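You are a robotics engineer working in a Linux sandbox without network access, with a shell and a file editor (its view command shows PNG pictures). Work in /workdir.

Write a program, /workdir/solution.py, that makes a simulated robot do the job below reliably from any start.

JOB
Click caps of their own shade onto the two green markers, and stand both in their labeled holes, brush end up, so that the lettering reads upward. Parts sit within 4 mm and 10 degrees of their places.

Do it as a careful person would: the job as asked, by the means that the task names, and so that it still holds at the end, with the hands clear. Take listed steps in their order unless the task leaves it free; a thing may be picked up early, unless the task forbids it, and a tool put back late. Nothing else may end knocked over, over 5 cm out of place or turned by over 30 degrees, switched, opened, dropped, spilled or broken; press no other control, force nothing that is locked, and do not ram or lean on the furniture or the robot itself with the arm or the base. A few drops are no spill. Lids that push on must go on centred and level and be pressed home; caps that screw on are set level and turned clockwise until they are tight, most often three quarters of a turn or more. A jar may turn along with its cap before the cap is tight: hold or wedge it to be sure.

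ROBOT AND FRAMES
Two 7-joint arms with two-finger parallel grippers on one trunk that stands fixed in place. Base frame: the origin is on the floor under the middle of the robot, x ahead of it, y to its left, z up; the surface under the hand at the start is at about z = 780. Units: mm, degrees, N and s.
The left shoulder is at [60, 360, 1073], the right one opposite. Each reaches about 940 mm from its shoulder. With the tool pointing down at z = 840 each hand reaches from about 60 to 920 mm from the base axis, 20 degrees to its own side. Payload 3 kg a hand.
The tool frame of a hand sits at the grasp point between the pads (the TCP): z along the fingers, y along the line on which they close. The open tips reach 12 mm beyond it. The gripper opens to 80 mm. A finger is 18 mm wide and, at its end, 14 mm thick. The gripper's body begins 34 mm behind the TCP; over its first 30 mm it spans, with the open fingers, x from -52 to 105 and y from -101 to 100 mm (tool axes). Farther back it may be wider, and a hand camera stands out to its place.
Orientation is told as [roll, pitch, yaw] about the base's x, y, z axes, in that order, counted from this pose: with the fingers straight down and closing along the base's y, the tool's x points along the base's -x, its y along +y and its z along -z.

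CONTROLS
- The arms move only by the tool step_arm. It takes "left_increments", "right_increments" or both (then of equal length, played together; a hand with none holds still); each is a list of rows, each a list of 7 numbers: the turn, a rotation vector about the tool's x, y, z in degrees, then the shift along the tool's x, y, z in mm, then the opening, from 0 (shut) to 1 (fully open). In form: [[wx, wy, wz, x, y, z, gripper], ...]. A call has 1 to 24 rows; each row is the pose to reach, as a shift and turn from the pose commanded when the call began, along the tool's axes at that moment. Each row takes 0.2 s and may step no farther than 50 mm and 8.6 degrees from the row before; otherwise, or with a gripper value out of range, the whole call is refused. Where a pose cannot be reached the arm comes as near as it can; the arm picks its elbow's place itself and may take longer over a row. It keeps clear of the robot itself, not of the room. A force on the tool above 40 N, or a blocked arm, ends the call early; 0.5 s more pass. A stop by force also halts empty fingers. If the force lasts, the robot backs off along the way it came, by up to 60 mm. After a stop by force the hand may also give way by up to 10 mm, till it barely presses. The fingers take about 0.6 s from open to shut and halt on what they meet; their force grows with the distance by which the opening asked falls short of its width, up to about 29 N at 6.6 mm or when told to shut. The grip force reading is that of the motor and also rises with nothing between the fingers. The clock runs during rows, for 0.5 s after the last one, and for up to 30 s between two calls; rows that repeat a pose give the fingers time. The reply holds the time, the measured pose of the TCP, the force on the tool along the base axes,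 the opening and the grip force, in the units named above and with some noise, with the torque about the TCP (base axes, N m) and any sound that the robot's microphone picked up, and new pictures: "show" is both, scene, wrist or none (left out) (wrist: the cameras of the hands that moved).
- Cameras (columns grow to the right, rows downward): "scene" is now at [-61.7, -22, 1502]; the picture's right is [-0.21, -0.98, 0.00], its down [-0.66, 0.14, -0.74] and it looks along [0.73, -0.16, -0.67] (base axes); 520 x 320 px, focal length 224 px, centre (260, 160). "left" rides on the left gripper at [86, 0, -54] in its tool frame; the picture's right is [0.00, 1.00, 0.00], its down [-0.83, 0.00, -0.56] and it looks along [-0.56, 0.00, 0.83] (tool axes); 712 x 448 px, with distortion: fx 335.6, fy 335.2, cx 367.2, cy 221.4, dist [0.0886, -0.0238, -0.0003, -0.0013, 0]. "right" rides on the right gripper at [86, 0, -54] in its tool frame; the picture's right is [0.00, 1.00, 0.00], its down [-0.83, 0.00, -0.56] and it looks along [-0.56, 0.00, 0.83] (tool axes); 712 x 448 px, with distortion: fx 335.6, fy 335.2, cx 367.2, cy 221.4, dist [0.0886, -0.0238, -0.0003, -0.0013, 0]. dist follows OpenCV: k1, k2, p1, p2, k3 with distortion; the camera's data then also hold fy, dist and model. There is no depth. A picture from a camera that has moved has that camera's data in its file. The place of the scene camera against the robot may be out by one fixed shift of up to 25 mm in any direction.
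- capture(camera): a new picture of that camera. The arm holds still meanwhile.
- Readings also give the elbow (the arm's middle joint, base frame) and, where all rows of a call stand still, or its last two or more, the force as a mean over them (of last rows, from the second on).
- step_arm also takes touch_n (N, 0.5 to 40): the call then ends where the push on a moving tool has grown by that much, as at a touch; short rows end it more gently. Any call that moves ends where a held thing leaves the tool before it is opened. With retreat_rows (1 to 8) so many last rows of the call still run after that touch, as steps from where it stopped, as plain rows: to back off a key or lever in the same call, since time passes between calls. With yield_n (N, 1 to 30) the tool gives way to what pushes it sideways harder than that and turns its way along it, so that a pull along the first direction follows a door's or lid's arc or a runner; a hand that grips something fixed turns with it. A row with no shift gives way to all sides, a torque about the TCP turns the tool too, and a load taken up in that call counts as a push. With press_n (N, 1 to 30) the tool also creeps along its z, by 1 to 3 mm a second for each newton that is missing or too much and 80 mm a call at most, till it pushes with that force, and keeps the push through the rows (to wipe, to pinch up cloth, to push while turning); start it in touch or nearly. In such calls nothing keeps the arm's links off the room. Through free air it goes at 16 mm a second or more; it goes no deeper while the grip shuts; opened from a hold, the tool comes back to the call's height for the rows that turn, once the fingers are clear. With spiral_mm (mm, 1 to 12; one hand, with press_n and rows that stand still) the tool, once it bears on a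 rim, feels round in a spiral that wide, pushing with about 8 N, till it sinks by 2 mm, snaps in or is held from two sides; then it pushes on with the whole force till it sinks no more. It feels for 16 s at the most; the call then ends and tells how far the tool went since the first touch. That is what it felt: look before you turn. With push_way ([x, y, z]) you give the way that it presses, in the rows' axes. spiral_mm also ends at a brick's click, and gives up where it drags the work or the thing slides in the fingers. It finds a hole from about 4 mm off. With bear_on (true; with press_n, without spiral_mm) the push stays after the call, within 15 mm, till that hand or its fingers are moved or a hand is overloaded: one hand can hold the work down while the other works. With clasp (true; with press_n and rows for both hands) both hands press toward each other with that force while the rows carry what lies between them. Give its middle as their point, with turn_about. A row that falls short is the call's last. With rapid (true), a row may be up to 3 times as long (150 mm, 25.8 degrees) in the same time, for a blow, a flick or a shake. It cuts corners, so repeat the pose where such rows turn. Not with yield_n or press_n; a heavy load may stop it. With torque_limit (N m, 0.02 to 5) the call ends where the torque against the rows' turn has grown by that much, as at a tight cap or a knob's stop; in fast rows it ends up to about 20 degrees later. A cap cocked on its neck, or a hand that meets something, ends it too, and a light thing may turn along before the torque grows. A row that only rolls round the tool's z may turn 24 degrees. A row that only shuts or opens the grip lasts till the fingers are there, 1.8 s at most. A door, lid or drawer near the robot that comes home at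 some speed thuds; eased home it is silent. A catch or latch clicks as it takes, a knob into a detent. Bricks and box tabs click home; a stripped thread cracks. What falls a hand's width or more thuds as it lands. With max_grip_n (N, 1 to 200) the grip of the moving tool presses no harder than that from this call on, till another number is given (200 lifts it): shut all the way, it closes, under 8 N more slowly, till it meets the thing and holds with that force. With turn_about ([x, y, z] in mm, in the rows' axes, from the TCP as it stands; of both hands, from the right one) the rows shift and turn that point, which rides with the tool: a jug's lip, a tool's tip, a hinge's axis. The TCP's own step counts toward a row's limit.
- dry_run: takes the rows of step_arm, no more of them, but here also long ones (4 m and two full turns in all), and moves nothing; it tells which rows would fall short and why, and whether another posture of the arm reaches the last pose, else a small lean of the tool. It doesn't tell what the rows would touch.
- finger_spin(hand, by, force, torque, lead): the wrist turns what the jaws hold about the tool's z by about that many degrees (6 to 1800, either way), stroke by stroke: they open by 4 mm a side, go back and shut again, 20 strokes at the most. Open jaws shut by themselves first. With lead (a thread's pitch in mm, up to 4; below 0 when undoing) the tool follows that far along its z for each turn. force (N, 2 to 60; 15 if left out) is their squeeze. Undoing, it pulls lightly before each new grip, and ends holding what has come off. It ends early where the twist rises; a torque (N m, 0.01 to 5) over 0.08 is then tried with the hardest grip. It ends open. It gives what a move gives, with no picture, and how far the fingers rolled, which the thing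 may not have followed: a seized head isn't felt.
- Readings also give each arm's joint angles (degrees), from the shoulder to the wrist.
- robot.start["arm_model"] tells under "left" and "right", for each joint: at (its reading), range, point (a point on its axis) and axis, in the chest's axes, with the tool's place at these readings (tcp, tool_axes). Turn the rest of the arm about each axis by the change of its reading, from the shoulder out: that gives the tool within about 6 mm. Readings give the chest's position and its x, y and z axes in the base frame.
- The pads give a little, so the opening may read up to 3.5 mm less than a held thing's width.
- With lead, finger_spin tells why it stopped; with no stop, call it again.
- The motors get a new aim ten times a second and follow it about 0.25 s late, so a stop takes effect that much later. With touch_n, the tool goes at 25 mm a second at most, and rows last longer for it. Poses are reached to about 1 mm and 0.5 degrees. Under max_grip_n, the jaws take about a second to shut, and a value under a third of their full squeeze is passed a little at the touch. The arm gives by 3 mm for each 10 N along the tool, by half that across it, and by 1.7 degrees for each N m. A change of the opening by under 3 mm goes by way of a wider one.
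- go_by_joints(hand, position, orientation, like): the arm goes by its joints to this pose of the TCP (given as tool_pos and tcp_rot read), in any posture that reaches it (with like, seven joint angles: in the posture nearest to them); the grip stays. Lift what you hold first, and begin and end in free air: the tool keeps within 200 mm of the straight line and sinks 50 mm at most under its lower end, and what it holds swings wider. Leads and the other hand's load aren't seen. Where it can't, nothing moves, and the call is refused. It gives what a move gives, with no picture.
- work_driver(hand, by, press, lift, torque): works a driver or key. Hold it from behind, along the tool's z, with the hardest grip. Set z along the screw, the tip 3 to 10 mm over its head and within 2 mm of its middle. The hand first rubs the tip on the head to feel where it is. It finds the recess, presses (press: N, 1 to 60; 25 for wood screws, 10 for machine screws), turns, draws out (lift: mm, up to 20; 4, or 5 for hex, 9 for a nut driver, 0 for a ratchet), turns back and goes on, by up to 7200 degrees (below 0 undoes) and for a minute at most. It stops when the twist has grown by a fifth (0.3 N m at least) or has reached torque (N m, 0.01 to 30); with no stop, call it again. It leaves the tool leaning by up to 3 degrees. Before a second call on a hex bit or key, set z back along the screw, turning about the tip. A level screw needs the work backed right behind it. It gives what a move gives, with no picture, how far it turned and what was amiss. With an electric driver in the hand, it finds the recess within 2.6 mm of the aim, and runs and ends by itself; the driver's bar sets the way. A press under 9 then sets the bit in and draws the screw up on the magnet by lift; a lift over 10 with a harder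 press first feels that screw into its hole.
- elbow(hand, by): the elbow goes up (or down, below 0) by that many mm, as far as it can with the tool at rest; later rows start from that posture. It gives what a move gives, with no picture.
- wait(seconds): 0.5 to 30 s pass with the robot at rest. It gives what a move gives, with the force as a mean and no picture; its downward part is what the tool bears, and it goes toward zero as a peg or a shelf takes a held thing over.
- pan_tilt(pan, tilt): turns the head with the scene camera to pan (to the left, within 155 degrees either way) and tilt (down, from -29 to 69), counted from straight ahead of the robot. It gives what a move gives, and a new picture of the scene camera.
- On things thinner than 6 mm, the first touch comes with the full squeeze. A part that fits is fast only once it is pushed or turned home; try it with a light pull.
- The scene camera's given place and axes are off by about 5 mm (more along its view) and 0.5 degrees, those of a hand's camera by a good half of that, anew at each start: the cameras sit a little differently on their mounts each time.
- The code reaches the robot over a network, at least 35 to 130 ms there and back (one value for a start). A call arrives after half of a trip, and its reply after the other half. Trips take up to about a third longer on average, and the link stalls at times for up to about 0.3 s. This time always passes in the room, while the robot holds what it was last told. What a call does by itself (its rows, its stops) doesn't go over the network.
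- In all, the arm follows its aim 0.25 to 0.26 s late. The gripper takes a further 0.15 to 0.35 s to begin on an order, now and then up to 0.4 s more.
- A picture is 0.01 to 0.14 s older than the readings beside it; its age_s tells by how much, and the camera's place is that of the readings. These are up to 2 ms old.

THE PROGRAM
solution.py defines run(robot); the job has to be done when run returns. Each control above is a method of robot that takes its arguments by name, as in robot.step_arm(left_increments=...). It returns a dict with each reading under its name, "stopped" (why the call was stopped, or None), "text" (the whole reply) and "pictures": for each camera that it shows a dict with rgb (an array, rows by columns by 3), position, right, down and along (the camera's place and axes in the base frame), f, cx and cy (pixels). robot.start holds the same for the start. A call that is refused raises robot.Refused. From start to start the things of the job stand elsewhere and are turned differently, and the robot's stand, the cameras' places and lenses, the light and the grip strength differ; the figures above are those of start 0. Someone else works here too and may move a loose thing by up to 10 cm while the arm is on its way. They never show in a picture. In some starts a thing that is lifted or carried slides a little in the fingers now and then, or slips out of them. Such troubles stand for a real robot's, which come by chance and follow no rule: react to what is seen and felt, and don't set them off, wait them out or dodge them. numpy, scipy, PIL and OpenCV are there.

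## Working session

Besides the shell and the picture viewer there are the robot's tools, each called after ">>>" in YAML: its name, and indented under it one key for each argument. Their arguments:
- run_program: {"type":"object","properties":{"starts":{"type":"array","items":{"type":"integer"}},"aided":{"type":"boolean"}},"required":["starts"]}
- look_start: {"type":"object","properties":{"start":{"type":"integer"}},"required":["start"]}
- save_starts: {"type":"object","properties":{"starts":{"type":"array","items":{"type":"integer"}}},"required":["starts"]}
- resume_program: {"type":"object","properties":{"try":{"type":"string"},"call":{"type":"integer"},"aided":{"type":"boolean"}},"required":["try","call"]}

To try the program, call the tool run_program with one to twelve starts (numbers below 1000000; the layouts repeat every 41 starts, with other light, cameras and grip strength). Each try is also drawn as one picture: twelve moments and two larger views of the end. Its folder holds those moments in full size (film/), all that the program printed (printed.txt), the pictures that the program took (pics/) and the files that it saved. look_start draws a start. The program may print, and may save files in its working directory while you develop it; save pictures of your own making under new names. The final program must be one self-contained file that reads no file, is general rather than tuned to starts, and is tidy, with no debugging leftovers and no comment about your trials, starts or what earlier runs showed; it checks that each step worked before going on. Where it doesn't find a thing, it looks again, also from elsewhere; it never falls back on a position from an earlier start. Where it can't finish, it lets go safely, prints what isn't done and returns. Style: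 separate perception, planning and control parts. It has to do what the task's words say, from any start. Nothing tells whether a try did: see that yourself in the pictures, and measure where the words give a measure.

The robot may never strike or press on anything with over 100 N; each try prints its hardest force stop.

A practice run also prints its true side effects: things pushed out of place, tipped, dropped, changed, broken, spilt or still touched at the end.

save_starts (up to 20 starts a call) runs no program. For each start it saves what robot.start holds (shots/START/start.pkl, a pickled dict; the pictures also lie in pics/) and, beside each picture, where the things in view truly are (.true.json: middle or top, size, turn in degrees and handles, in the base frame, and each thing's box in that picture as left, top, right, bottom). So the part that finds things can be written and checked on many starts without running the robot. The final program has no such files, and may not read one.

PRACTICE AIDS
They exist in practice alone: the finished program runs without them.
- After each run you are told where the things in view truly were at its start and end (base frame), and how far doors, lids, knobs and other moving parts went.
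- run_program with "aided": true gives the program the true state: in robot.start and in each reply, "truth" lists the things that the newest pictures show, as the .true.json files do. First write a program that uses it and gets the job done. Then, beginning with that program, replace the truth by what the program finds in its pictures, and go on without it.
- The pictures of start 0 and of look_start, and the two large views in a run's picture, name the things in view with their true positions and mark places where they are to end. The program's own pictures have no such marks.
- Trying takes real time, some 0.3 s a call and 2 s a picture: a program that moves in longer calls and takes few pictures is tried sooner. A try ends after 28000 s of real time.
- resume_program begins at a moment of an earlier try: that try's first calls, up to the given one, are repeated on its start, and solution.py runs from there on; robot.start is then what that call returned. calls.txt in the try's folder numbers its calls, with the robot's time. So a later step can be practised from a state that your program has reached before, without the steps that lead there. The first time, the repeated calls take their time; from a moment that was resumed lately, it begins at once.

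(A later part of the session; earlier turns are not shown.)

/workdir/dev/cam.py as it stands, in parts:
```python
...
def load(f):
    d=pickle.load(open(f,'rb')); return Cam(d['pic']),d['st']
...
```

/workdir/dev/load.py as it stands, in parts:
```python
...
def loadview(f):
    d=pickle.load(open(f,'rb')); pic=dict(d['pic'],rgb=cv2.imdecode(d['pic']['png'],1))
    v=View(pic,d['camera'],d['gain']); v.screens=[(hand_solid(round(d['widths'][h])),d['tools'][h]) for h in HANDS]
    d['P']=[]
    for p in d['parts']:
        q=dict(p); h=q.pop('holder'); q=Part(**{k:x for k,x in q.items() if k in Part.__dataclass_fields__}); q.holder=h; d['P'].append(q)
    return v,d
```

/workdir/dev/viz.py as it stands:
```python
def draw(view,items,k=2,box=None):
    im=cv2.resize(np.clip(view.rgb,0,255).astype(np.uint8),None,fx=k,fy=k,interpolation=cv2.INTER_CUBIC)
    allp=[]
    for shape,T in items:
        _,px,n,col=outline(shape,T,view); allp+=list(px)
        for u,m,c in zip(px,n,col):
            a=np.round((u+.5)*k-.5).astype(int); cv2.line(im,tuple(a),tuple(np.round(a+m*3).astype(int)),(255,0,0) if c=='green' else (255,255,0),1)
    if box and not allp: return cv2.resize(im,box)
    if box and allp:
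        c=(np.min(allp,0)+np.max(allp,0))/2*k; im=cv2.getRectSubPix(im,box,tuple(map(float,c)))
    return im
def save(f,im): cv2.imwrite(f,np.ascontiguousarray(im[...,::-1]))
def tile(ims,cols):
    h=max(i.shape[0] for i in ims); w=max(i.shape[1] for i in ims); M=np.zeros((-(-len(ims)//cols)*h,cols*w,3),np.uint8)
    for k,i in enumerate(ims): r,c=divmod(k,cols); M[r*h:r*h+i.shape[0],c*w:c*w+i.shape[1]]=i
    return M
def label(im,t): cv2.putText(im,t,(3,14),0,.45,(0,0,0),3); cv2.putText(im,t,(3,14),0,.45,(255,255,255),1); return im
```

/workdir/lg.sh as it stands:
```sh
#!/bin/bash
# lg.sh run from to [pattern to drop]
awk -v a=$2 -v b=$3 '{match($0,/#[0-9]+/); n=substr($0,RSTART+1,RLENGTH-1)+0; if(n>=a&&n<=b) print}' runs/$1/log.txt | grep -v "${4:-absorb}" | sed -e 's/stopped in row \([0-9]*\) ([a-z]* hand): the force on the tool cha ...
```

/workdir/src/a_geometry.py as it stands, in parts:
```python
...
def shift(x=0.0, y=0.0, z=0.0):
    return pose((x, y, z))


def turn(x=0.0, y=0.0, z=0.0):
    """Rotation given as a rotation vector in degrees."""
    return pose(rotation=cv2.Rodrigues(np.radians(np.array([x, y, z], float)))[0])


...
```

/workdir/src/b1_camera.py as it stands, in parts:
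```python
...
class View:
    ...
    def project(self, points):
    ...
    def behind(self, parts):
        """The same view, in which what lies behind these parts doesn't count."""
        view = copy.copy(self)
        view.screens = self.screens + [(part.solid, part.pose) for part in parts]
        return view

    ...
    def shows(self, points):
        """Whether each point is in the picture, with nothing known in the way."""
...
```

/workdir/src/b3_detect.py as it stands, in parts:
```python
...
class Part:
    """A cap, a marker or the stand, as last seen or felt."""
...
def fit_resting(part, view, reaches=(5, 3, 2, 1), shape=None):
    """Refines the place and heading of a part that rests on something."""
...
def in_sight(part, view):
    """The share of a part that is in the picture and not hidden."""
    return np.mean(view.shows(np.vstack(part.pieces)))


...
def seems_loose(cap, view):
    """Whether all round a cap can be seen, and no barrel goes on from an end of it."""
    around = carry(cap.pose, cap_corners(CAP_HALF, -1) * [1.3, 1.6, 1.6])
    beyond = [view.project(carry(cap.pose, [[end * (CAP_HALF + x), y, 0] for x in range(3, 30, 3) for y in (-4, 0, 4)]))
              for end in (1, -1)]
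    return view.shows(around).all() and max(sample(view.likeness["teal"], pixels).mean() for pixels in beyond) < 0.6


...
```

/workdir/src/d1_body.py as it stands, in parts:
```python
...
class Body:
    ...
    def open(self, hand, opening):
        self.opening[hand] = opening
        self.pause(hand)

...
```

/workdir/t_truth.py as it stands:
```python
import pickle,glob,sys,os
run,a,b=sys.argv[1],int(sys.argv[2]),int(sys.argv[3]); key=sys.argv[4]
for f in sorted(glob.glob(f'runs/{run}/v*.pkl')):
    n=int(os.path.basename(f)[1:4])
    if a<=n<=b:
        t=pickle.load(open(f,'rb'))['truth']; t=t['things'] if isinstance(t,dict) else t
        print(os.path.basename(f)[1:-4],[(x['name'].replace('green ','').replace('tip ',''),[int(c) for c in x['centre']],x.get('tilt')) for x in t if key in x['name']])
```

>>> run_program:
  starts: [16,44,2,7,25,6]
  aided: true

```text
start 16: the program ran to its end; ended at 668 s after 334 calls; force stops 0; side effects: none; picture: runs/022_start16/film.png
truly, at the start (base frame, mm): light green marker middle [574.0, -242.0, 790.0], turned 142.0 degrees; dark green marker middle [707.0, 54.0, 786.0], turned -113.0 degrees; light green brush tip cap middle [738.0, -15.0, 787.0], turned 30.0 degrees; light green fine tip cap middle [766.0, 107.0, 787.0], turned 69.0 degrees; dark green brush tip cap middle [580.0, 44.0, 797.0], turned -78.0 degrees; spray button middle [630.0, 425.0, 892.0], slid to -0.0 (shut 0.0, open 6.0); wooden marker stand middle [610.0, 162.0, 803.0], turned -90.0 degrees; grid paper pad middle [617.0, -163.0, 782.0], turned -108.0 degrees; turtle card strip middle [622.0, -129.0, 784.0]; stamp scrubber middle [625.0, 290.0, 786.0], turned -88.0 degrees; stamp cleaner spray middle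 [630.0, 425.0, 830.0], turned -90.0 degrees; dark green fine tip cap middle [636.0, 84.0, 787.0], turned 67.0 degrees; thanks stamp middle [745.0, 185.0, 789.0], turned -82.0 degrees; flower stamp middle [750.0, 275.0, 789.0], turned -100.0 degrees; star stamp middle [745.0, 355.0, 789.0], turned -70.0 degrees; white card panel middle [648.0, -445.0, 780.0]
truly, at the end (base frame, mm): light green marker middle [435.0, -112.0, 786.0], turned -180.0 degrees; dark green marker middle [487.0, 41.0, 787.0], turned -90.0 degrees; light green brush tip cap middle [468.0, 112.0, 787.0], turned -90.0 degrees; light green fine tip cap middle [499.0, -43.0, 787.0], turned -1.0 degrees; dark green brush tip cap middle [533.0, 41.0, 787.0], turned -90.0 degrees; stamp cleaner spray middle [630.0, 425.0, 830.0], turned -90.0 degrees; white card panel middle [648.0, -445.0, 780.0]; gift box lid middle [625.0, 590.0, 816.0], turned -84.0 degrees; stamp scrubber middle [625.0, 290.0, 786.0], turned -88.0 degrees; green card strip middle [640.0, -560.0, 780.0]; gift box middle [625.0, 590.0, 800.0], turned -84.0 degrees; star stamp middle [745.0, 355.0, 789.0], turned -70.0 degrees; wooden marker stand middle [610.0, 162.0, 803.0], turned -90.0 degrees; flower stamp middle [750.0, 275.0, 789.0], turned -100.0 degrees; grid paper pad middle [617.0, -163.0, 782.0], turned -108.0 degrees; square punch ram middle [828.0, -450.0, 814.0], slid to -0.0 (shut 0.0, open 8.0)
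truly, parts that move: spray button slides from 0 (shut) to 6 (open) mm: -0 at the start, -0 to -0 on the way, -0 at the end; square punch lever turns from 0 (shut) to 20 (open) degrees: -0 at the start, -0 to -0 on the way, -0 at the end; turtle stamp case lid turns from 0 (shut) to 178 (open) degrees: -0 at the start, -0 to -0 on the way, -0 at the end; stamp press lid turns from 0 (shut) to 178 (open) degrees: -0 at the start, -0 to -0 on the way, -0 at the end; square punch ram slides from 0 (shut) to 8 (open) mm: -0 at the start, -0 to -0 on the way, -0 at the end
Setback: something slipped out of the right hand
Setback: something slipped out of the left hand
Setback: the cap does not stay on this end
Setback: the cap does not stay on this end
Setback: the cap and the marker need a new grip
Not done: the dark green marker does not stand capped in its hole.
Not done: the light green marker does not stand capped in its hole.

start 44: the program ran to its end; ended at 671 s after 297 calls; force stops 0; side effects: none; picture: runs/022_start44/film.png
truly, at the start (base frame, mm): light green marker middle [518.0, -229.0, 790.0], turned 140.0 degrees; dark green marker middle [668.0, 89.0, 786.0], turned -124.0 degrees; light green brush tip cap middle [690.0, -9.0, 787.0], turned 28.0 degrees; light green fine tip cap middle [739.0, 128.0, 787.0], turned 39.0 degrees; dark green brush tip cap middle [541.0, 103.0, 797.0], turned -88.0 degrees; grid paper pad middle [564.0, -152.0, 782.0], turned -110.0 degrees; turtle card strip middle [570.0, -119.0, 784.0]; spray button middle [580.0, 475.0, 892.0], slid to -0.0 (shut 0.0, open 6.0); wooden marker stand middle [560.0, 212.0, 803.0], turned -90.0 degrees; white card panel middle [598.0, -395.0,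 780.0]; stamp scrubber middle [575.0, 340.0, 786.0], turned -88.0 degrees; thanks stamp middle [695.0, 235.0, 789.0], turned -82.0 degrees; dark green fine tip cap middle [604.0, 132.0, 787.0], turned 56.0 degrees; flower stamp middle [700.0, 325.0, 789.0], turned -100.0 degrees; square punch lever middle [804.0, -400.0, 833.0], turned to -0.0 degrees (shut 0.0, open 20.0); stamp cleaner spray middle [580.0, 475.0, 830.0], turned -90.0 degrees
truly, at the end (base frame, mm): light green marker middle [368.0, -47.0, 786.0], turned 90.0 degrees; dark green marker middle [421.0, 77.0, 787.0], turned 180.0 degrees; light green brush tip cap middle [604.0, 245.0, 787.0], turned -87.0 degrees; dark green brush tip cap middle [420.0, 30.0, 787.0], turned 180.0 degrees; stamp cleaner spray middle [580.0, 475.0, 830.0], turned -90.0 degrees; stamp scrubber middle [575.0, 340.0, 786.0], turned -88.0 degrees; white card panel middle [598.0, -395.0, 780.0]; green card strip middle [590.0, -510.0, 780.0]; wooden marker stand middle [560.0, 212.0, 803.0], turned -90.0 degrees; gift box lid middle [575.0, 640.0, 816.0], turned -84.0 degrees; star stamp middle [695.0, 405.0, 789.0], turned -70.0 degrees; gift box middle [575.0, 640.0, 800.0], turned -84.0 degrees; flower stamp middle [700.0, 325.0, 789.0], turned -100.0 degrees; dark green fine tip cap middle [421.0, 154.0, 787.0], turned 0.0 degrees; dotted embossing plate middle [575.0, -675.0, 783.0], turned -88.0 degrees; grid paper pad middle [564.0, -152.0, 782.0], turned -110.0 degrees
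truly, parts that move: spray button slides from 0 (shut) to 6 (open) mm: -0 at the start, -0 to -0 on the way, -0 at the end; square punch lever turns from 0 (shut) to 20 (open) degrees: -0 at the start, -0 to -0 on the way, -0 at the end; turtle stamp case lid turns from 0 (shut) to 178 (open) degrees: -0 at the start, -0 to -0 on the way, -0 at the end; square punch ram slides from 0 (shut) to 8 (open) mm: -0 at the start, -0 to -0 on the way, -0 at the end; embossing machine crank turns from 0 (shut) to 360 (open) degrees: -0 at the start, -0 to -0 on the way, -0 at the end
Setback: something slipped out of the right hand
Setback: the right arm was stopped: stopped (right hand): the held thing left the tool; the commanded pose is now the measured one
Setback: something slipped out of the left hand
Setback: can't find a light green cap
Setback: can't find a light green cap
Not done: the dark green marker does not stand capped in its hole.
Not done: the light green marker does not stand capped in its hole.

start 2: the program ran to its end; ended at 650 s after 324 calls; force stops 0; side effects: none; picture: runs/022_start2/film.png
truly, at the start (base frame, mm): light green marker middle [660.0, -342.0, 790.0], turned 145.0 degrees; dark green marker middle [802.0, 29.0, 786.0], turned -113.0 degrees; light green brush tip cap middle [810.0, -106.0, 787.0], turned 33.0 degrees; light green fine tip cap middle [682.0, -24.0, 787.0], turned 72.0 degrees; dark green brush tip cap middle [675.0, 18.0, 797.0], turned -77.0 degrees; spray button middle [680.0, 375.0, 892.0], slid to -0.0 (shut 0.0, open 6.0); stamp cleaner spray middle [680.0, 375.0, 830.0], turned -90.0 degrees; stamp scrubber middle [675.0, 240.0, 786.0], turned -88.0 degrees; wooden marker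 stand middle [660.0, 112.0, 803.0], turned -90.0 degrees; turtle card strip middle [701.0, -227.0, 784.0]; flower stamp middle [800.0, 225.0, 789.0], turned -100.0 degrees; grid paper pad middle [698.0, -261.0, 782.0], turned -105.0 degrees; star stamp middle [795.0, 305.0, 789.0], turned -70.0 degrees; thanks stamp middle [795.0, 135.0, 789.0], turned -82.0 degrees; dark green fine tip cap middle [731.0, 59.0, 787.0], turned 67.0 degrees; gift box lid middle [675.0, 540.0, 816.0], turned -84.0 degrees
truly, at the end (base frame, mm): light green marker middle [661.0, 93.0, 884.0], turned -180.0 degrees; dark green marker middle [661.0, 131.0, 884.0], turned -180.0 degrees; dark green brush tip cap middle [661.0, 131.0, 931.0], turned -90.0 degrees; stamp cleaner spray middle [680.0, 375.0, 830.0], turned -90.0 degrees; gift box lid middle [675.0, 540.0, 816.0], turned -84.0 degrees; gift box middle [675.0, 540.0, 800.0], turned -84.0 degrees; white card panel middle [698.0, -495.0, 780.0]; grid paper pad middle [698.0, -261.0, 782.0], turned -105.0 degrees; stamp scrubber middle [675.0, 240.0, 786.0], turned -88.0 degrees; green card strip middle [690.0, -610.0, 780.0]; turtle card strip middle [701.0, -227.0, 784.0]; dark green fine tip cap middle [661.0, 131.0, 807.0], turned 0.0 degrees; flower stamp middle [800.0, 225.0, 789.0], turned -100.0 degrees; square punch ram middle [878.0, -500.0, 814.0], slid to -0.0 (shut 0.0, open 8.0); wooden marker stand middle [660.0, 112.0, 803.0], turned -90.0 degrees; stamp press lid middle [880.0, 510.0, 797.0], turned to -0.0 degrees (shut 0.0, open 178.0)
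truly, parts that move: spray button slides from 0 (shut) to 6 (open) mm: -0 at the start, -0 to -0 on the way, -0 at the end; square punch lever turns from 0 (shut) to 20 (open) degrees: -0 at the start, -0 to -0 on the way, -0 at the end; stamp press lid turns from 0 (shut) to 178 (open) degrees: -0 at the start, -0 to -0 on the way, -0 at the end; turtle stamp case lid turns from 0 (shut) to 178 (open) degrees: -0 at the start, -0 to -0 on the way, -0 at the end; square punch ram slides from 0 (shut) to 8 (open) mm: -0 at the start, -0 to -0 on the way, -0 at the end
Setback: the hole is out of reach with this grip

start 7: the program ran to its end; ended at 624 s after 309 calls; force stops 0; side effects: none; picture: runs/022_start7/film.png
truly, at the start (base frame, mm): light green marker middle [580.0, -223.0, 790.0], turned 153.0 degrees; dark green marker middle [671.0, 78.0, 786.0], turned -126.0 degrees; light green brush tip cap middle [698.0, 31.0, 787.0], turned 41.0 degrees; light green fine tip cap middle [742.0, 128.0, 787.0], turned 28.0 degrees; dark green brush tip cap middle [545.0, 95.0, 797.0], turned -90.0 degrees; spray button middle [580.0, 475.0, 892.0], slid to -0.0 (shut 0.0, open 6.0); wooden marker stand middle [560.0, 212.0, 803.0], turned -90.0 degrees; grid paper pad middle [608.0, -137.0, 782.0], turned -97.0 degrees; stamp scrubber middle [575.0, 340.0, 786.0], turned -88.0 degrees; turtle card strip middle [606.0, -103.0, 784.0]; stamp cleaner spray middle [580.0, 475.0, 830.0], turned -90.0 degrees; flower stamp middle [700.0, 325.0, 789.0], turned -100.0 degrees; thanks stamp middle [695.0, 235.0, 789.0], turned -82.0 degrees; dark green fine tip cap middle [609.0, 122.0, 787.0], turned 54.0 degrees; star stamp middle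 [695.0, 405.0, 789.0], turned -70.0 degrees; white card panel middle [598.0, -395.0, 780.0]
truly, at the end (base frame, mm): light green marker middle [559.0, 193.0, 884.0], turned -179.0 degrees; dark green marker middle [561.0, 233.0, 884.0], turned -180.0 degrees; light green brush tip cap middle [559.0, 193.0, 931.0], turned 1.0 degrees; dark green brush tip cap middle [561.0, 233.0, 931.0], turned 180.0 degrees; stamp cleaner spray middle [580.0, 475.0, 830.0], turned -90.0 degrees; stamp scrubber middle [575.0, 340.0, 786.0], turned -88.0 degrees; white card panel middle [598.0, -395.0, 780.0]; green card strip middle [590.0, -510.0, 780.0]; dark green fine tip cap middle [561.0, 233.0, 807.0], turned 0.0 degrees; wooden marker stand middle [560.0, 212.0, 803.0], turned -90.0 degrees; gift box lid middle [575.0, 640.0, 816.0], turned -84.0 degrees; star stamp middle [695.0, 405.0, 789.0], turned -70.0 degrees; gift box middle [575.0, 640.0, 800.0], turned -84.0 degrees; flower stamp middle [700.0, 325.0, 789.0], turned -100.0 degrees; dotted embossing plate middle [575.0, -675.0, 783.0], turned -88.0 degrees; thanks stamp middle [695.0, 235.0, 789.0], turned -82.0 degrees
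truly, parts that move: spray button slides from 0 (shut) to 6 (open) mm: -0 at the start, -0 to -0 on the way, -0 at the end; square punch lever turns from 0 (shut) to 20 (open) degrees: -0 at the start, -0 to -0 on the way, -0 at the end; turtle stamp case lid turns from 0 (shut) to 178 (open) degrees: -0 at the start, -0 to -0 on the way, -0 at the end

start 25: the program ran to its end; ended at 723 s after 356 calls; force stops 0; side effects: none; picture: runs/022_start25/film.png
truly, at the start (base frame, mm): light green marker middle [743.0, -123.0, 790.0], turned 177.0 degrees; dark green marker middle [831.0, 187.0, 786.0], turned -127.0 degrees; light green brush tip cap middle [745.0, 156.0, 787.0], turned 65.0 degrees; light green fine tip cap middle [873.0, 194.0, 787.0], turned 48.0 degrees; dark green brush tip cap middle [705.0, 208.0, 797.0], turned -92.0 degrees; turtle card strip middle [717.0, -4.0, 784.0]; grid paper pad middle [732.0, -34.0, 782.0], turned -73.0 degrees; wooden marker stand middle [710.0, 312.0, 803.0], turned -90.0 degrees; white card panel middle [748.0, -295.0, 780.0]; stamp scrubber middle [725.0, 440.0, 786.0], turned -88.0 degrees; dark green fine tip cap middle [770.0, 233.0, 787.0], turned 53.0 degrees
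truly, at the end (base frame, mm): light green marker middle [743.0, -123.0, 790.0], turned 177.0 degrees; dark green marker middle [548.0, 53.0, 786.0], turned -90.0 degrees; light green brush tip cap middle [745.0, 156.0, 787.0], turned 65.0 degrees; dark green brush tip cap middle [568.0, 192.0, 797.0], turned 90.0 degrees; stamp scrubber middle [725.0, 440.0, 786.0], turned -88.0 degrees; wooden marker stand middle [710.0, 312.0, 803.0], turned -90.0 degrees; green card strip middle [740.0, -410.0, 780.0]; stamp cleaner spray middle [730.0, 575.0, 830.0], turned -90.0 degrees; white card panel middle [748.0, -295.0, 780.0]; dotted embossing plate middle [725.0, -575.0, 783.0], turned -88.0 degrees; flower stamp middle [850.0, 425.0, 789.0], turned -100.0 degrees; thanks stamp middle [845.0, 335.0, 789.0], turned -82.0 degrees; star stamp middle [845.0, 505.0, 789.0], turned -70.0 degrees; small white card middle [860.0, -565.0, 780.0]; gift box lid middle [725.0, 740.0, 816.0], turned -84.0 degrees; square punch lever middle [954.0, -300.0, 833.0], turned to -0.0 degrees (shut 0.0, open 20.0)
truly, parts that move: square punch ram slides from 0 (shut) to 8 (open) mm: -0 at the start, -0 to -0 on the way, -0 at the end; square punch lever turns from 0 (shut) to 20 (open) degrees: -0 at the start, -0 to -0 on the way, -0 at the end; embossing machine crank turns from 0 (shut) to 360 (open) degrees: -0 at the start, -0 to -0 on the way, -0 at the end; turtle stamp case lid turns from 0 (shut) to 178 (open) degrees: -0 at the start, -0 to -0 on the way, -0 at the end; spray button slides from 0 (shut) to 6 (open) mm: -0 at the start, -0 to -0 on the way, -0 at the end
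Setback: the cap and the marker need a new grip
Setback: the cap and the marker need a new grip
Setback: the cap and the marker need a new grip
Setback: the cap and the marker need a new grip
Setback: the cap and the marker need a new grip
Not done: the dark green marker does not stand capped in its hole.
Not done: the light green marker does not stand capped in its hole.

start 6: the program ran to its end; ended at 637 s after 319 calls; force stops 0; side effects: none; picture: runs/022_start6/film.png
truly, at the start (base frame, mm): light green marker middle [503.0, -214.0, 790.0], turned 143.0 degrees; dark green marker middle [616.0, 91.0, 786.0], turned -122.0 degrees; light green brush tip cap middle [662.0, 16.0, 787.0], turned 31.0 degrees; light green fine tip cap middle [539.0, 47.0, 787.0], turned 79.0 degrees; dark green brush tip cap middle [488.0, 100.0, 797.0], turned -86.0 degrees; spray button middle [530.0, 475.0, 892.0], slid to -0.0 (shut 0.0, open 6.0); grid paper pad middle [544.0, -134.0, 782.0], turned -107.0 degrees; turtle card strip middle [548.0, -101.0, 784.0]; wooden marker stand middle [510.0, 212.0, 803.0], turned -90.0 degrees; stamp scrubber middle [525.0, 340.0, 786.0], turned -88.0 degrees; white card panel middle [548.0, -395.0, 780.0]; stamp cleaner spray middle [530.0, 475.0, 830.0], turned -90.0 degrees; flower stamp middle [650.0, 325.0, 789.0], turned -100.0 degrees; thanks stamp middle [645.0, 235.0, 789.0], turned -82.0 degrees; dark green fine tip cap middle [551.0, 131.0, 787.0], turned 58.0 degrees; star stamp middle [645.0, 405.0, 789.0], turned -70.0 degrees
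truly, at the end (base frame, mm): light green marker middle [511.0, 192.0, 884.0], turned 180.0 degrees; dark green marker middle [511.0, 233.0, 884.0], turned 180.0 degrees; light green brush tip cap middle [511.0, 192.0, 931.0], turned 0.0 degrees; dark green brush tip cap middle [511.0, 233.0, 931.0], turned 0.0 degrees; stamp cleaner spray middle [530.0, 475.0, 830.0], turned -90.0 degrees; stamp scrubber middle [525.0, 340.0, 786.0], turned -88.0 degrees; white card panel middle [548.0, -395.0, 780.0]; green card strip middle [540.0, -510.0, 780.0]; dark green fine tip cap middle [511.0, 233.0, 807.0], turned 0.0 degrees; wooden marker stand middle [510.0, 212.0, 803.0], turned -90.0 degrees; gift box lid middle [525.0, 640.0, 816.0], turned -84.0 degrees; star stamp middle [645.0, 405.0, 789.0], turned -70.0 degrees; gift box middle [525.0, 640.0, 800.0], turned -84.0 degrees; flower stamp middle [650.0, 325.0, 789.0], turned -100.0 degrees; dotted embossing plate middle [525.0, -675.0, 783.0], turned -88.0 degrees; thanks stamp middle [645.0, 235.0, 789.0], turned -82.0 degrees
truly, parts that move: spray button slides from 0 (shut) to 6 (open) mm: -0 at the start, -0 to -0 on the way, -0 at the end; square punch lever turns from 0 (shut) to 20 (open) degrees: -0 at the start, -0 to -0 on the way, -0 at the end; turtle stamp case lid turns from 0 (shut) to 178 (open) degrees: -0 at the start, -0 to -0 on the way, -0 at the end; square punch ram slides from 0 (shut) to 8 (open) mm: -0 at the start, -0 to -0 on the way, -0 at the end; stamp press lid turns from 0 (shut) to 178 (open) degrees: -0 at the start, -0 to -0 on the way, -0 at the end
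Setback: the marker did not go down its hole
```

```bash
cd /workdir; cat > sm.sh <<'E'
#!/bin/bash
# sm.sh run [from to]: the main events
./lg.sh $1 ${2:-0} ${3:-9999} "absorb\|  slide\|TOUCH\|force on the tool changed\|None \[\]\|measured <\|inspected" | sed -e 's/ s[-0-9.]* l[-0-9.]*//' -e 's/; the commanded pose is now the measured one//' | cut -c1-200
E
chmod +x sm.sh; ./sm.sh 022_start16
```

```text
[82s #27] pick left <dark marker [692.8 59.8 787.5] h157 c[1]>
[127s #45] picked <dark marker [694.7 60.6 862. ] h-23 up-0.01 c[-1] grip[17.5 0. 6. ] a179.5 b0.0> 12.6
[127s #45] pick right <dark cap [579.3 43.4 797.5] h9 up-1.00 c[]>
[166s #67] picked <dark cap [578.2 43.1 872.7] h11 up-1.00 c[] grip[-1.7 0. 12.1] a89.7 b0.0> 13.6
[166s #67] click left
[194s #80] step_arm right [501.1, 1.2, 1178.2] F [0.5, -0.1, -0.2] w 0.2 stopped in row 7 (right hand): the held thing left the tool ['heard: thud']
[194s #80] !! SETBACK in measure_loads something slipped out of the right hand
[206s #85] pick right <dark cap [449.2 5.1 786.8] h131 c[]>
[246s #105] picked <dark cap [448.3 3.7 863. ] h-50 c[] grip[-0.9 0. 6. ] a-0.2 b0.0> 13.2
[246s #105] click left
[273s #121] fit_held dark marker [17.5 0. 6. ] a179.5 b0.0 -> s0.83 [19.9 0. 6.4] a-178.3 b-0.1>
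[273s #121] fit_held dark cap [-0.9 0. 6. ] a-0.2 b0.0 -> s0.98 [-1. 0.3 6.6] a0.2 b0.1>
[289s #125] step_arm right [499.9, -4.4, 1000.5] F [1.5, -1.3, -4.8] w 13.2 None ['heard: snap']
[294s #130] pull 3.1
[301s #133] lay_down left
[317s #142] pick right <light marker [ 584.5 -230.8 787.5] h51 c[]>
[359s #165] picked <light marker [ 582. -230.8 864.8] h-128 up0.01 c[] grip[0.7 0. 7.6] a-0.8 b0.0> 12.8
[359s #165] pick left <light cap [767.2 107.3 786.8] h159 c[]>
[401s #187] picked <light cap [766.3 103. 862.4] h-21 c[] grip[-0.4 0. 7.3] a-0.2 b0.0> 13.1
[401s #187] click right
[434s #205] fit_held light cap [-0.4 0. 7.3] a-0.2 b0.0 -> s0.97 [-0.9 -0.1 7.4] a0.1 b-0.1>
[434s #205] fit_held light marker [0.7 0. 7.6] a-0.8 b0.0 -> s0.75 [1.1 0.2 8.8] a-1.1 b0.3>
[458s #221] pull 0.1
[461s #222] step_arm left [498.7, 7.5, 947.6] F [0.4, 0.3, -0.3] w 0.0 stopped in row 10 (left hand): the held thing left the tool ['heard: thud']
[461s #222] !! SETBACK in click something slipped out of the left hand
[471s #227] pick left <light cap [737.4 -16.2 786.8] h117 c[]>
[508s #245] picked <light cap [739.7 -15.1 861.3] h-61 up0.01 c[] grip[0.1 0. 6.2] a-0.2 b0.0> 13.2
[508s #245] click right
[541s #263] fit_held light cap [0.1 0. 6.2] a-0.2 b0.0 -> s0.96 [-0. -0.2 6.3] a-0.8 b0.1>
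[541s #263] fit_held light marker [1.1 0.2 8.8] a-1.1 b0.3 -> s0.74 [-0.4 0.2 8.8] a-0.7 b0.2>
[565s #278] pull 0.2
[570s #280] !! SETBACK in click the cap does not stay on this end
[570s #280] click right
[588s #293] fit_held light cap [-0. -0.2 6.3] a-0.8 b0.1 -> s0.95 [-0.2 -0.3 6.5] a-0.8 b0.3>
[588s #293] fit_held light marker [-0.4 0.2 8.8] a-0.7 b0.2 -> s0.75 [-0.3 0.1 8.9] a-1.0 b0.3>
[606s #299] step_arm left [499.9, 7.8, 1000.5] F [0.6, 0.3, -7.3] w 13.2 None ['heard: snap']
[617s #309] pull -5.9
[621s #310] step_arm left [500.2, 8.8, 937.6] F [-0.4, 0.3, 0.7] w 13.2 None ['heard: pop']
[623s #311] !! SETBACK in click the cap does not stay on this end
[623s #311] click right
[623s #311] lay_down left
[643s #321] lay_down right
[664s #332] !! SETBACK in click the cap and the marker need a new grip
[664s #332] finish
[668s #334] END real 918 cpu 120 undone ['dark', 'light']
```

```bash
cd /workdir && ./sm.sh 022_start44; echo; ./sm.sh 022_start25 0 130
```

```text
[58s #18] pick left <dark marker [654.9 98.3 787.5] h146 c[1]>
[106s #37] picked <dark marker [654.9 97.8 860. ] h-33 up-0.01 c[-1] grip[17.9 0. 7.5] a179.4 b0.0> 12.9
[106s #37] pick right <dark cap [539.7 102.4 797.5] h2 up-1.00 c[]>
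[145s #57] picked <dark cap [540.6 103. 873.2] h3 up-1.00 c[] grip[-0.4 0. 9.3] a89.4 b0.0> 13.0
[145s #57] click left
[148s #58] step_arm right [539.8, 103.9, 936.5] F [0.2, 0.8, -0.5] w 0.0 None ['heard: thud']
[148s #58] !! SETBACK in click something slipped out of the right hand
[149s #59] go_by_joints right [539.8, 103.9, 936.6] F [-0.1, -0.3, 0.2] w 0.0 stopped (right hand): the held thing left the tool []
[149s #59] posture differs right [ 9.6 35.9 40.7 97.6 -27.3 56.8 -122.7] [ 16.1 22.9 29.5 106.9 -13.7 54. -7.9]
[149s #59] !! SETBACK in survey the right arm was stopped: stopped (right hand): the held thing left the tool
[152s #61] pick right <dark cap [542.9 102.9 797.5] h3 up-1.00 c[]>
[195s #82] picked <dark cap [541.9 102.9 873.6] h3 up-1.00 c[] grip[-0.2 0. 9.1] a89.6 b0.0> 13.3
[195s #82] click left
[228s #99] fit_held dark marker [17.9 0. 7.5] a179.4 b0.0 -> s0.78 [18.7 -0.2 10.5] a-172.1 b0.1>
[228s #99] fit_held dark cap [-0.2 0. 9.1] a89.6 b0.0 -> s0.77 [-0.4 -0. 9.7] a91.5 b-0.0>
[243s #103] step_arm right [453.1, 6.2, 1078.0] F [2.6, -0.4, 2.3] w 13.3 None ['heard: snap']
[248s #107] pull 2.6
[254s #110] lay_down left
[270s #119] pick right <light marker [ 528.7 -217.9 787.5] h50 c[]>
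[312s #140] picked <light marker [ 526.4 -217.9 862.2] h-130 up0.01 c[] grip[-0. 0. 7.9] a-0.8 b0.0> 12.4
[312s #140] pick left <light cap [738.6 127.7 786.8] h129 c[]>
[353s #161] picked <light cap [738.5 127.9 862.2] h-51 up-0.01 c[] grip[-0.1 0. 6.9] a0.4 b0.0> 13.3
[353s #161] click right
[385s #178] fit_held light cap [-0.1 0. 6.9] a0.4 b0.0 -> s0.96 [-0.7 -0.1 6.4] a-0.9 b0.1>
[385s #178] fit_held light marker [-0. 0. 7.9] a-0.8 b0.0 -> s0.65 [-0.8 -0.1 7.2] a0.4 b-0.1>
[399s #182] step_arm left [450.2, 5.0, 1001.6] F [1.3, 1.2, -5.9] w 13.3 None ['heard: snap']
[405s #187] pull 3.2
[411s #190] pick left <light cap [689.5 -8.4 786.8] h116 c[]>
[450s #209] picked <light cap [689.9 -9.1 862.5] h-63 c[] grip[-0.1 0. 7. ] a-0.1 b0.0> 13.1
[450s #209] click right
[457s #212] go_by_joints left [546.3, 322.7, 995.6] F [-0.3, 0.7, 0.3] w 0.0 stopped (left hand): the held thing left the tool ['heard: thud']
[457s #212] !! SETBACK in click something slipped out of the left hand
[541s #249] !! SETBACK in survey can't find a light green cap
[652s #287] !! SETBACK in survey can't find a light green cap
[652s #287] finish
[652s #287] lay_down right
[671s #297] END real 928 cpu 183 undone ['dark', 'light']

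[39s #12] bring_near <dark marker [818.5 195. 787.5] h142 c[1]>
[39s #12] pick left <dark marker [818.5 195. 787.5] h142 c[1]>
[90s #33] picked <dark marker [819. 195.6 862.5] h-37 up-0.01 c[-1] grip[14.1 0. 6.2] a179.7 b0.0> 12.7
[90s #33] lay_down left
[111s #43] pick right <dark marker [568.2 192. 786.8] h0 c[-1]>
[150s #62] picked <dark marker [568.8 193.8 859.2] h1 up-0.01 c[-1] grip[-18.4 0. 6.6] a0.8 b0.0> 12.5
[150s #62] pick left <dark cap [705.7 208.1 797.5] h-2 up-1.00 c[]>
[188s #82] picked <dark cap [704.6 209.3 873. ] h-135 up-1.00 c[] grip[-0.7 0. 9.2] a90.0 b0.0> 13.6
[188s #82] click right
[188s #82] lay_down left
[208s #93] lay_down right
[234s #105] !! SETBACK in click the cap and the marker need a new grip
[234s #105] pick right <dark marker [533.2 52. 786.8] h0 c[-1]>
[270s #123] picked <dark marker [534. 52.9 861.9] h0 up-0.01 c[-1] grip[-17.5 0. 6.4] a0.2 b0.0> 12.7
[270s #123] pick left <dark cap [568.2 192. 797.5] h180 up-1.00 c[]>
```

```bash
cd /workdir && ./lg.sh 022_start16 204 212; ./lg.sh 022_start16 263 270;  ./lg.sh 022_start16 293 300; OMP_NUM_THREADS=1 python3 t_truth.py 022_start16 190 295 "light green"
```

```text
[434s #205] fit_held light cap [-0.4 0. 7.3] a-0.2 b0.0 -> s0.97 [-0.9 -0.1 7.4] a0.1 b-0.1>
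[434s #205] fit_held light marker [0.7 0. 7.6] a-0.8 b0.0 -> s0.75 [1.1 0.2 8.8] a-1.1 b0.3>
[434s #205] measured <light cap [500.7 70.6 962.6] h-66 up1.00 c[] s0.99 l1.64 grip[-0.9 -0.1 7.4] a0.1 b-0.1> <light marker [ 500.9 0.9 1059.5] h-45 up1.00 c[] s0.83 l1.62 grip[1.1 0.2 8.8] a-1.1 b0.3>
[447s #211] step_arm left [499.9, 7.4, 987.9] F [0.7, -0.1, -1.1] w 13.1 TOUCH []
[447s #211] slide left err [-0.7 -1.1 -6.1] [-0.3 -0.1 -0.2] other [ 500.7 -8.1 1060.1] [ 0. -0.6 1.5]
[541s #263] fit_held light cap [0.1 0. 6.2] a-0.2 b0.0 -> s0.96 [-0. -0.2 6.3] a-0.8 b0.1>
[541s #263] fit_held light marker [1.1 0.2 8.8] a-1.1 b0.3 -> s0.74 [-0.4 0.2 8.8] a-0.7 b0.2>
[541s #263] measured <light cap [502.4 70. 959.6] h91 up1.00 c[] s0.86 l1.66 grip[-0. -0.2 6.3] a-0.8 b0.1> <light marker [ 500.4 0.2 1058.1] h109 up1.00 c[] s0.83 l1.62 grip[-0.4 0.2 8.8] a-0.7 b0.2>
[554s #268] step_arm left [500.8, 5.0, 986.4] F [0.1, 0.9, 0.5] w 13.2 TOUCH []
[554s #268] slide left err [ 0.4 -1. -5.3] [ 0.1 -0.2 -0.1] other [ 500.2 -9.1 1060.4] [ 0.4 -1. -1.3]
[588s #293] fit_held light cap [-0. -0.2 6.3] a-0.8 b0.1 -> s0.95 [-0.2 -0.3 6.5] a-0.8 b0.3>
[588s #293] fit_held light marker [-0.4 0.2 8.8] a-0.7 b0.2 -> s0.75 [-0.3 0.1 8.9] a-1.0 b0.3>
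[588s #293] measured <light cap [500.6 69.7 961.5] h-133 up1.00 c[] s0.86 l1.66 grip[-0.2 -0.3 6.5] a-0.8 b0.3> <light marker [ 500.2 0.2 1061.4] h-100 up1.00 c[] s0.83 l1.62 grip[-0.3 0.1 8.9] a-1.0 b0.3>
[602s #298] step_arm left [499.6, 8.2, 995.0] F [0.2, -1.6, -0.1] w 13.2
[602s #298] slide left err [-0.4 1.2 -0.2] [-0.1 -0.2 0.1] other [ 500. -8.4 1061.7] [0. 0.3 0. ]
[606s #299] step_arm left [499.9, 7.8, 1000.5] F [0.6, 0.3, -7.3] w 13.2 None ['heard: snap']
[606s #299] slide left err [-0.1 0.8 -1.7] [-0.1 -0.2 0.1] other [ 500.1 -8.4 1064.4] [-0.9 0.1 6.7]
195_left_measure_loads [('light marker', [501, 2, 1074], 0), ('light brush cap', [738, -15, 787], 90), ('light fine cap', [437, 9, 994], 179)]
198_left_measure_loads [('light marker', [501, 2, 1074], 0), ('light brush cap', [738, -15, 787], 90), ('light fine cap', [563, 7, 996], 179)]
201_right_measure_loads [('light marker', [501, 2, 1074], 0), ('light fine cap', [440, 27, 1125], 179)]
204_right_measure_loads [('light marker', [501, 2, 1074], 0), ('light fine cap', [568, 28, 1121], 179)]
227_left_survey [('light marker', [506, -420, 990], 90), ('light brush cap', [738, -15, 787], 90), ('light fine cap', [499, -43, 787], 90)]
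230_left_inspect [('light marker', [506, -420, 990], 90), ('light brush cap', [738, -15, 787], 90), ('light fine cap', [499, -43, 787], 90)]
235_left_inspect [('light marker', [506, -420, 990], 90), ('light brush cap', [738, -15, 787], 90), ('light fine cap', [499, -43, 787], 90)]
239_left_pick [('light marker', [506, -420, 990], 90), ('light brush cap', [738, -15, 787], 90), ('light fine cap', [499, -43, 787], 90)]
253_left_measure_loads [('light marker', [500, 1, 1073], 1), ('light brush cap', [438, 10, 996], 180), ('light fine cap', [499, -43, 787], 90)]
256_left_measure_loads [('light marker', [500, 1, 1073], 1), ('light brush cap', [562, 7, 996], 180), ('light fine cap', [499, -43, 787], 90)]
259_right_measure_loads [('light marker', [500, 1, 1073], 1), ('light brush cap', [441, 25, 1125], 180), ('light fine cap', [499, -43, 787], 90)]
262_right_measure_loads [('light marker', [500, 1, 1073], 1), ('light brush cap', [568, 26, 1122], 180), ('light fine cap', [499, -43, 787], 90)]
283_left_measure_loads [('light marker', [500, 1, 1076], 1), ('light brush cap', [438, 7, 996], 179), ('light fine cap', [499, -43, 787], 90)]
286_left_measure_loads [('light marker', [500, 1, 1076], 1), ('light brush cap', [564, 10, 997], 179), ('light fine cap', [499, -43, 787], 90)]
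289_right_measure_loads [('light marker', [500, 1, 1076], 1), ('light brush cap', [441, 22, 1124], 179), ('light fine cap', [499, -43, 787], 90)]
292_right_measure_loads [('light marker', [500, 1, 1076], 1), ('light brush cap', [567, 22, 1127], 179), ('light fine cap', [499, -43, 787], 90)]
```

```bash
cd /workdir && ./lg.sh 022_start16 46 68 zzz | cut -c1-200;  ./lg.sh 022_start25 63 82 zzz | cut -c1-200; grep -h "inspected" runs/022*/log.txt | grep "cap.*up-\?1.00" | cut -c1-120
```

```text
[135s #50] absorb v050_right_inspect <dark cap [580.4 44. 797.5] h19 up-1.00 c[] s1.00 l0.00> <light cap [737.4 -16.2 786.8] h117 c[] s0.98 l0.00> missing []
[147s #55] absorb v055_right_inspect <dark cap [579.1 43.7 797.5] h7 up-1.00 c[] s0.99 l0.87> missing []
[147s #55] inspected <dark cap [579.7 43.9 798.3] h31 up-1.00 c[] s0.99 l1.77>
[160s #64] step_arm right [581.0, 44.9, 815.8] F [-0.1, 0.1, 0.0] w 31.8
[160s #64] slide right err [1.3 0.7 2. ] [-0. 0.1 -0. ] other [519.5 420.1 999.3] [-0.6 -0.2 0.1]
[163s #65] step_arm right [581.3, 45.3, 810.4] F [0.4, -0.3, -0.5] w 31.8
[163s #65] slide right err [1.6 1.1 2.6] [-0. 0.1 -0. ] other [519.5 420.1 999.3] [ 0.5 0.2 -1.3]
[166s #67] picked <dark cap [578.2 43.1 872.7] h11 up-1.00 c[] s0.99 l1.77 grip[-1.7 0. 12.1] a89.7 b0.0> 13.6
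[166s #67] click left
[158s #67] absorb v067_left_inspect <dark cap [705.5 208.2 797.5] h-2 up-1.00 c[] s1.00 l0.00> <light cap [745.7 156.1 786.8] h155 c[] s1.00 l0.00> missing []
[169s #72] absorb v072_left_inspect <dark cap [705.2 208.3 797.5] h-1 up-1.00 c[] s1.00 l0.64> <light cap [745.2 156.3 786.8] h155 c[] s0.98 l0.00> missing []
[169s #72] inspected <dark cap [705.3 208.3 797.6] h29 up-1.00 c[] s1.00 l1.52>
[182s #79] step_arm left [705.6, 208.5, 813.2] F [-0.5, -0.2, -0.2] w 31.6
[182s #79] slide left err [0.5 0.2 0.1] [-0.1 -0.1 -0.1] other [ 618.2 -419.9 999.9] [ 0.1 -0.4 -0.3]
[184s #80] step_arm left [705.8, 208.5, 806.8] F [1.3, 0.2, -0.2] w 31.6
[184s #80] slide left err [ 0.7 0.2 -0.3] [-0.1 -0.1 -0.1] other [ 618.2 -419.9 999.9] [ 0.1 0.7 -0.5]
[188s #82] picked <dark cap [704.6 209.3 873. ] h-135 up-1.00 c[] s0.98 l1.52 grip[-0.7 0. 9.2] a90.0 b0.0> 13.6
[188s #82] click right
[188s #82] lay_down left
[147s #55]   inspected <dark cap [579.7  43.9 798.3] h31 up-1.00 c[] s0.99 l1.77>
[94s #37]   inspected <dark cap [674.6  17.7 798.2] h15 up-1.00 c[] s0.97 l1.37>
[169s #72]   inspected <dark cap [705.3 208.3 797.6] h29 up-1.00 c[] s1.00 l1.52>
[292s #133]   inspected <dark cap [567.3 192.  798. ] h-2 up-1.00 c[] s0.98 l1.72>
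[415s #197]   inspected <dark cap [569.4 192.7 798. ] h16 up-1.00 c[] s0.98 l1.77>
[531s #260]   inspected <dark cap [568.4 192.  797.8] h16 up-1.00 c[] s0.98 l1.52>
[652s #321]   inspected <dark cap [568.8 192.1 797.8] h26 up-1.00 c[] s0.98 l1.67>
[127s #47]   inspected <dark cap [540.5 102.7 797.9] h3 up-1.00 c[] s0.99 l1.52>
[177s #72]   inspected <dark cap [542.4 102.9 798. ] h2 up-1.00 c[] s0.99 l1.38>
[72s #29]   inspected <dark cap [488.5  99.9 797.8] h-86 up-1.00 c[] s0.97 l0.69>
[88s #35]   inspected <dark cap [544.8  95.1 797.6] h21 up-1.00 c[] s0.99 l1.48>
```

```bash
cd /workdir && cat > t_x.py <<'E'
exec(open('dev/load.py').read())
ims=[]
c=np.array([604,245,787.])
for f in sorted(glob.glob('runs/022_start44/v2*.pkl')):
    if int(f.split('/v')[1][:3])<213: continue
    v,d=loadview(f); v=v.behind([p for p in d['P'] if p.grip is not None])
    if not v.shows(c[None])[0]: continue
    st=[p for p in d['P'] if p.kind=='stand']; vb=v.behind(st)
    p=fit_resting(Part('cap',shift(*c)@turn(z=3)),vb)
    u=v.project(c).astype(int)
    im=np.pad(np.clip(v.rgb,0,255).astype(np.uint8),((200,200),(200,200),(0,0)))[u[1]+200-60:u[1]+200+60,u[0]+200-70:u[0]+200+70]
    ims.append(label(cv2.resize(im,None,fx=2,fy=2,interpolation=cv2.INTER_CUBIC),f"{f[18:26]} s{p.score:.2f} k{p.sharpness:.2f} {seems_loose(p,vb)} {in_sight(p,vb):.1f}"))
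save('v/r.png',tile(ims,4))
E
OMP_NUM_THREADS=1 python3 t_x.py;  ./lg.sh 022_start2 200 330 "absorb\|  slide\|None \[\]\|measured <\|inspected" | cut -c1-170 | head -40; ./lg.sh 022_start6 215 290 | grep -A12 stand_up | cut -c1-170 | head -32
```

```text
[424s #204] picked <light cap [ 809.6 -105.7 862.2] h-57 c[] s0.85 l1.65 grip[-0.9 0. 8.5] a11.9 b0.0> 12.9
[424s #204] click left
[453s #221] fit_held light marker [17.4 0. 6.5] a179.5 b0.0 -> s0.83 [17.4 0. 5.4] a179.7 b0.0>
[453s #221] fit_held light cap [-0.9 0. 8.5] a11.9 b0.0 -> s0.99 [-1.3 -0.1 9.1] a11.8 b0.3>
[466s #225] step_arm right [551.9, -7.5, 1039.6] F [3.3, 0.0, -2.8] w 12.9 None ['heard: snap']
[473s #231] pull 4.4
[479s #234] stand_up left
[479s #234] lay_down left
[497s #242] step_arm left [501.8, -43.8, 792.5] F [-0.1, -0.7, 0.2] w 12.9 TOUCH []
[502s #245] !! SETBACK in stand_up the hole is out of reach with this grip
[502s #245] inspect_stand left
[506s #248] pick left <light marker [518.9 -43.8 786.8] h180 c[-1, 1] s0.91 l5.12>
[537s #265] picked <light marker [519. -42.5 861.3] h179 c[-1, 1] s0.92 l8.20 grip[25.4 0. 25.9] a-150.1 b0.0> 12.6
[537s #265] stand_up left
[549s #272] fit_held light marker [25.4 0. 25.9] a-150.1 b0.0 -> s0.78 [25. 0.2 25.7] a-150.0 b-0.2>
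[560s #276] step_arm left [660.4, 102.2, 903.9] F [-0.3, 1.2, 0.4] w 12.6 TOUCH []
[571s #283] inspect_stand left
[574s #285] pick left <dark marker [485.4 26.9 787.5] h0 c[-1, 1] s0.89 l1.54>
[613s #304] picked <dark marker [485.3 27.1 861.2] h0 c[-1, 1] s0.92 l4.56 grip[25.1 0. 26.4] a-149.7 b0.0> 12.6
[613s #304] stand_up left
[628s #313] fit_held dark marker [25.1 0. 26.4] a-149.7 b0.0 -> s0.77 [25.1 0.1 26.1] a-150.1 b-0.1>
[639s #317] step_arm left [660.2, 141.9, 904.1] F [0.1, -0.5, -0.1] w 12.6 TOUCH []
[650s #324] finish
[650s #324] END real 795 cpu 115 undone []
[476s #238] stand_up left
[486s #243] step_arm left [510.2, 201.9, 965.1] F [0.4, 0.1, 0.4] w 12.2
[486s #243] slide left err [-0.1 -0.1 0.7] [ 0.1 0.3 -0. ] other [ 420.3 -420.3 999.9] [ 0.6 -0.6 0.3]
[490s #246] fit_held light marker [24.8 0. 25.8] a-149.9 b0.0 -> s0.90 [24.8 -0.1 26.5] a-149.8 b0.2>
[498s #249] step_arm left [509.9, 203.0, 909.8] F [0.2, 0.2, 0.0] w 12.2
[498s #249] slide left err [-0.4 0.4 -0. ] [-0.1 -0. 0.1] other [ 423.1 108.7 1013.5] [ 1. 0. -0.7]
[500s #250] step_arm left [510.1, 202.6, 903.6] F [0.3, -1.2, 0.5] w 12.2 TOUCH []
[500s #250] slide left err [-0.2 -0. 19.8] [-0.1 -0. 0.1] other [ 423.1 108.7 1013.5] [0.1 0.5 0.1]
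[511s #257] inspect_stand left
[514s #259] pick left <dark marker [370.5 56.8 786.8] h-90 c[-1, 1] s0.93 l2.70>
[530s #267] inspected <dark marker [370.6 56.6 786.7] h-90 c[-1, 1] s0.76 l5.60>
[544s #274] step_arm left [371.0, 21.6, 802.3] F [0.6, -0.7, 0.0] w 32.2
[544s #274] slide left err [0.3 0.1 0. ] [ 0.1 -0. -0.2] other [ 420.6 -419.8 1000.3] [ 0. -0.4 0.2]
--
[550s #277] stand_up left
[561s #282] step_arm left [509.2, 242.6, 965.0] F [0.0, -0.5, -1.1] w 12.2
[561s #282] slide left err [-0.9 0.6 -0.4] [ 0. -0. 0.1] other [ 420.6 -419.9 1000.3] [ 0.4 0.6 -0.1]
[564s #285] fit_held dark marker [25.8 0. 26.2] a-150.0 b0.0 -> s0.85 [25.7 -0.1 27.2] a-149.8 b0.2>
```

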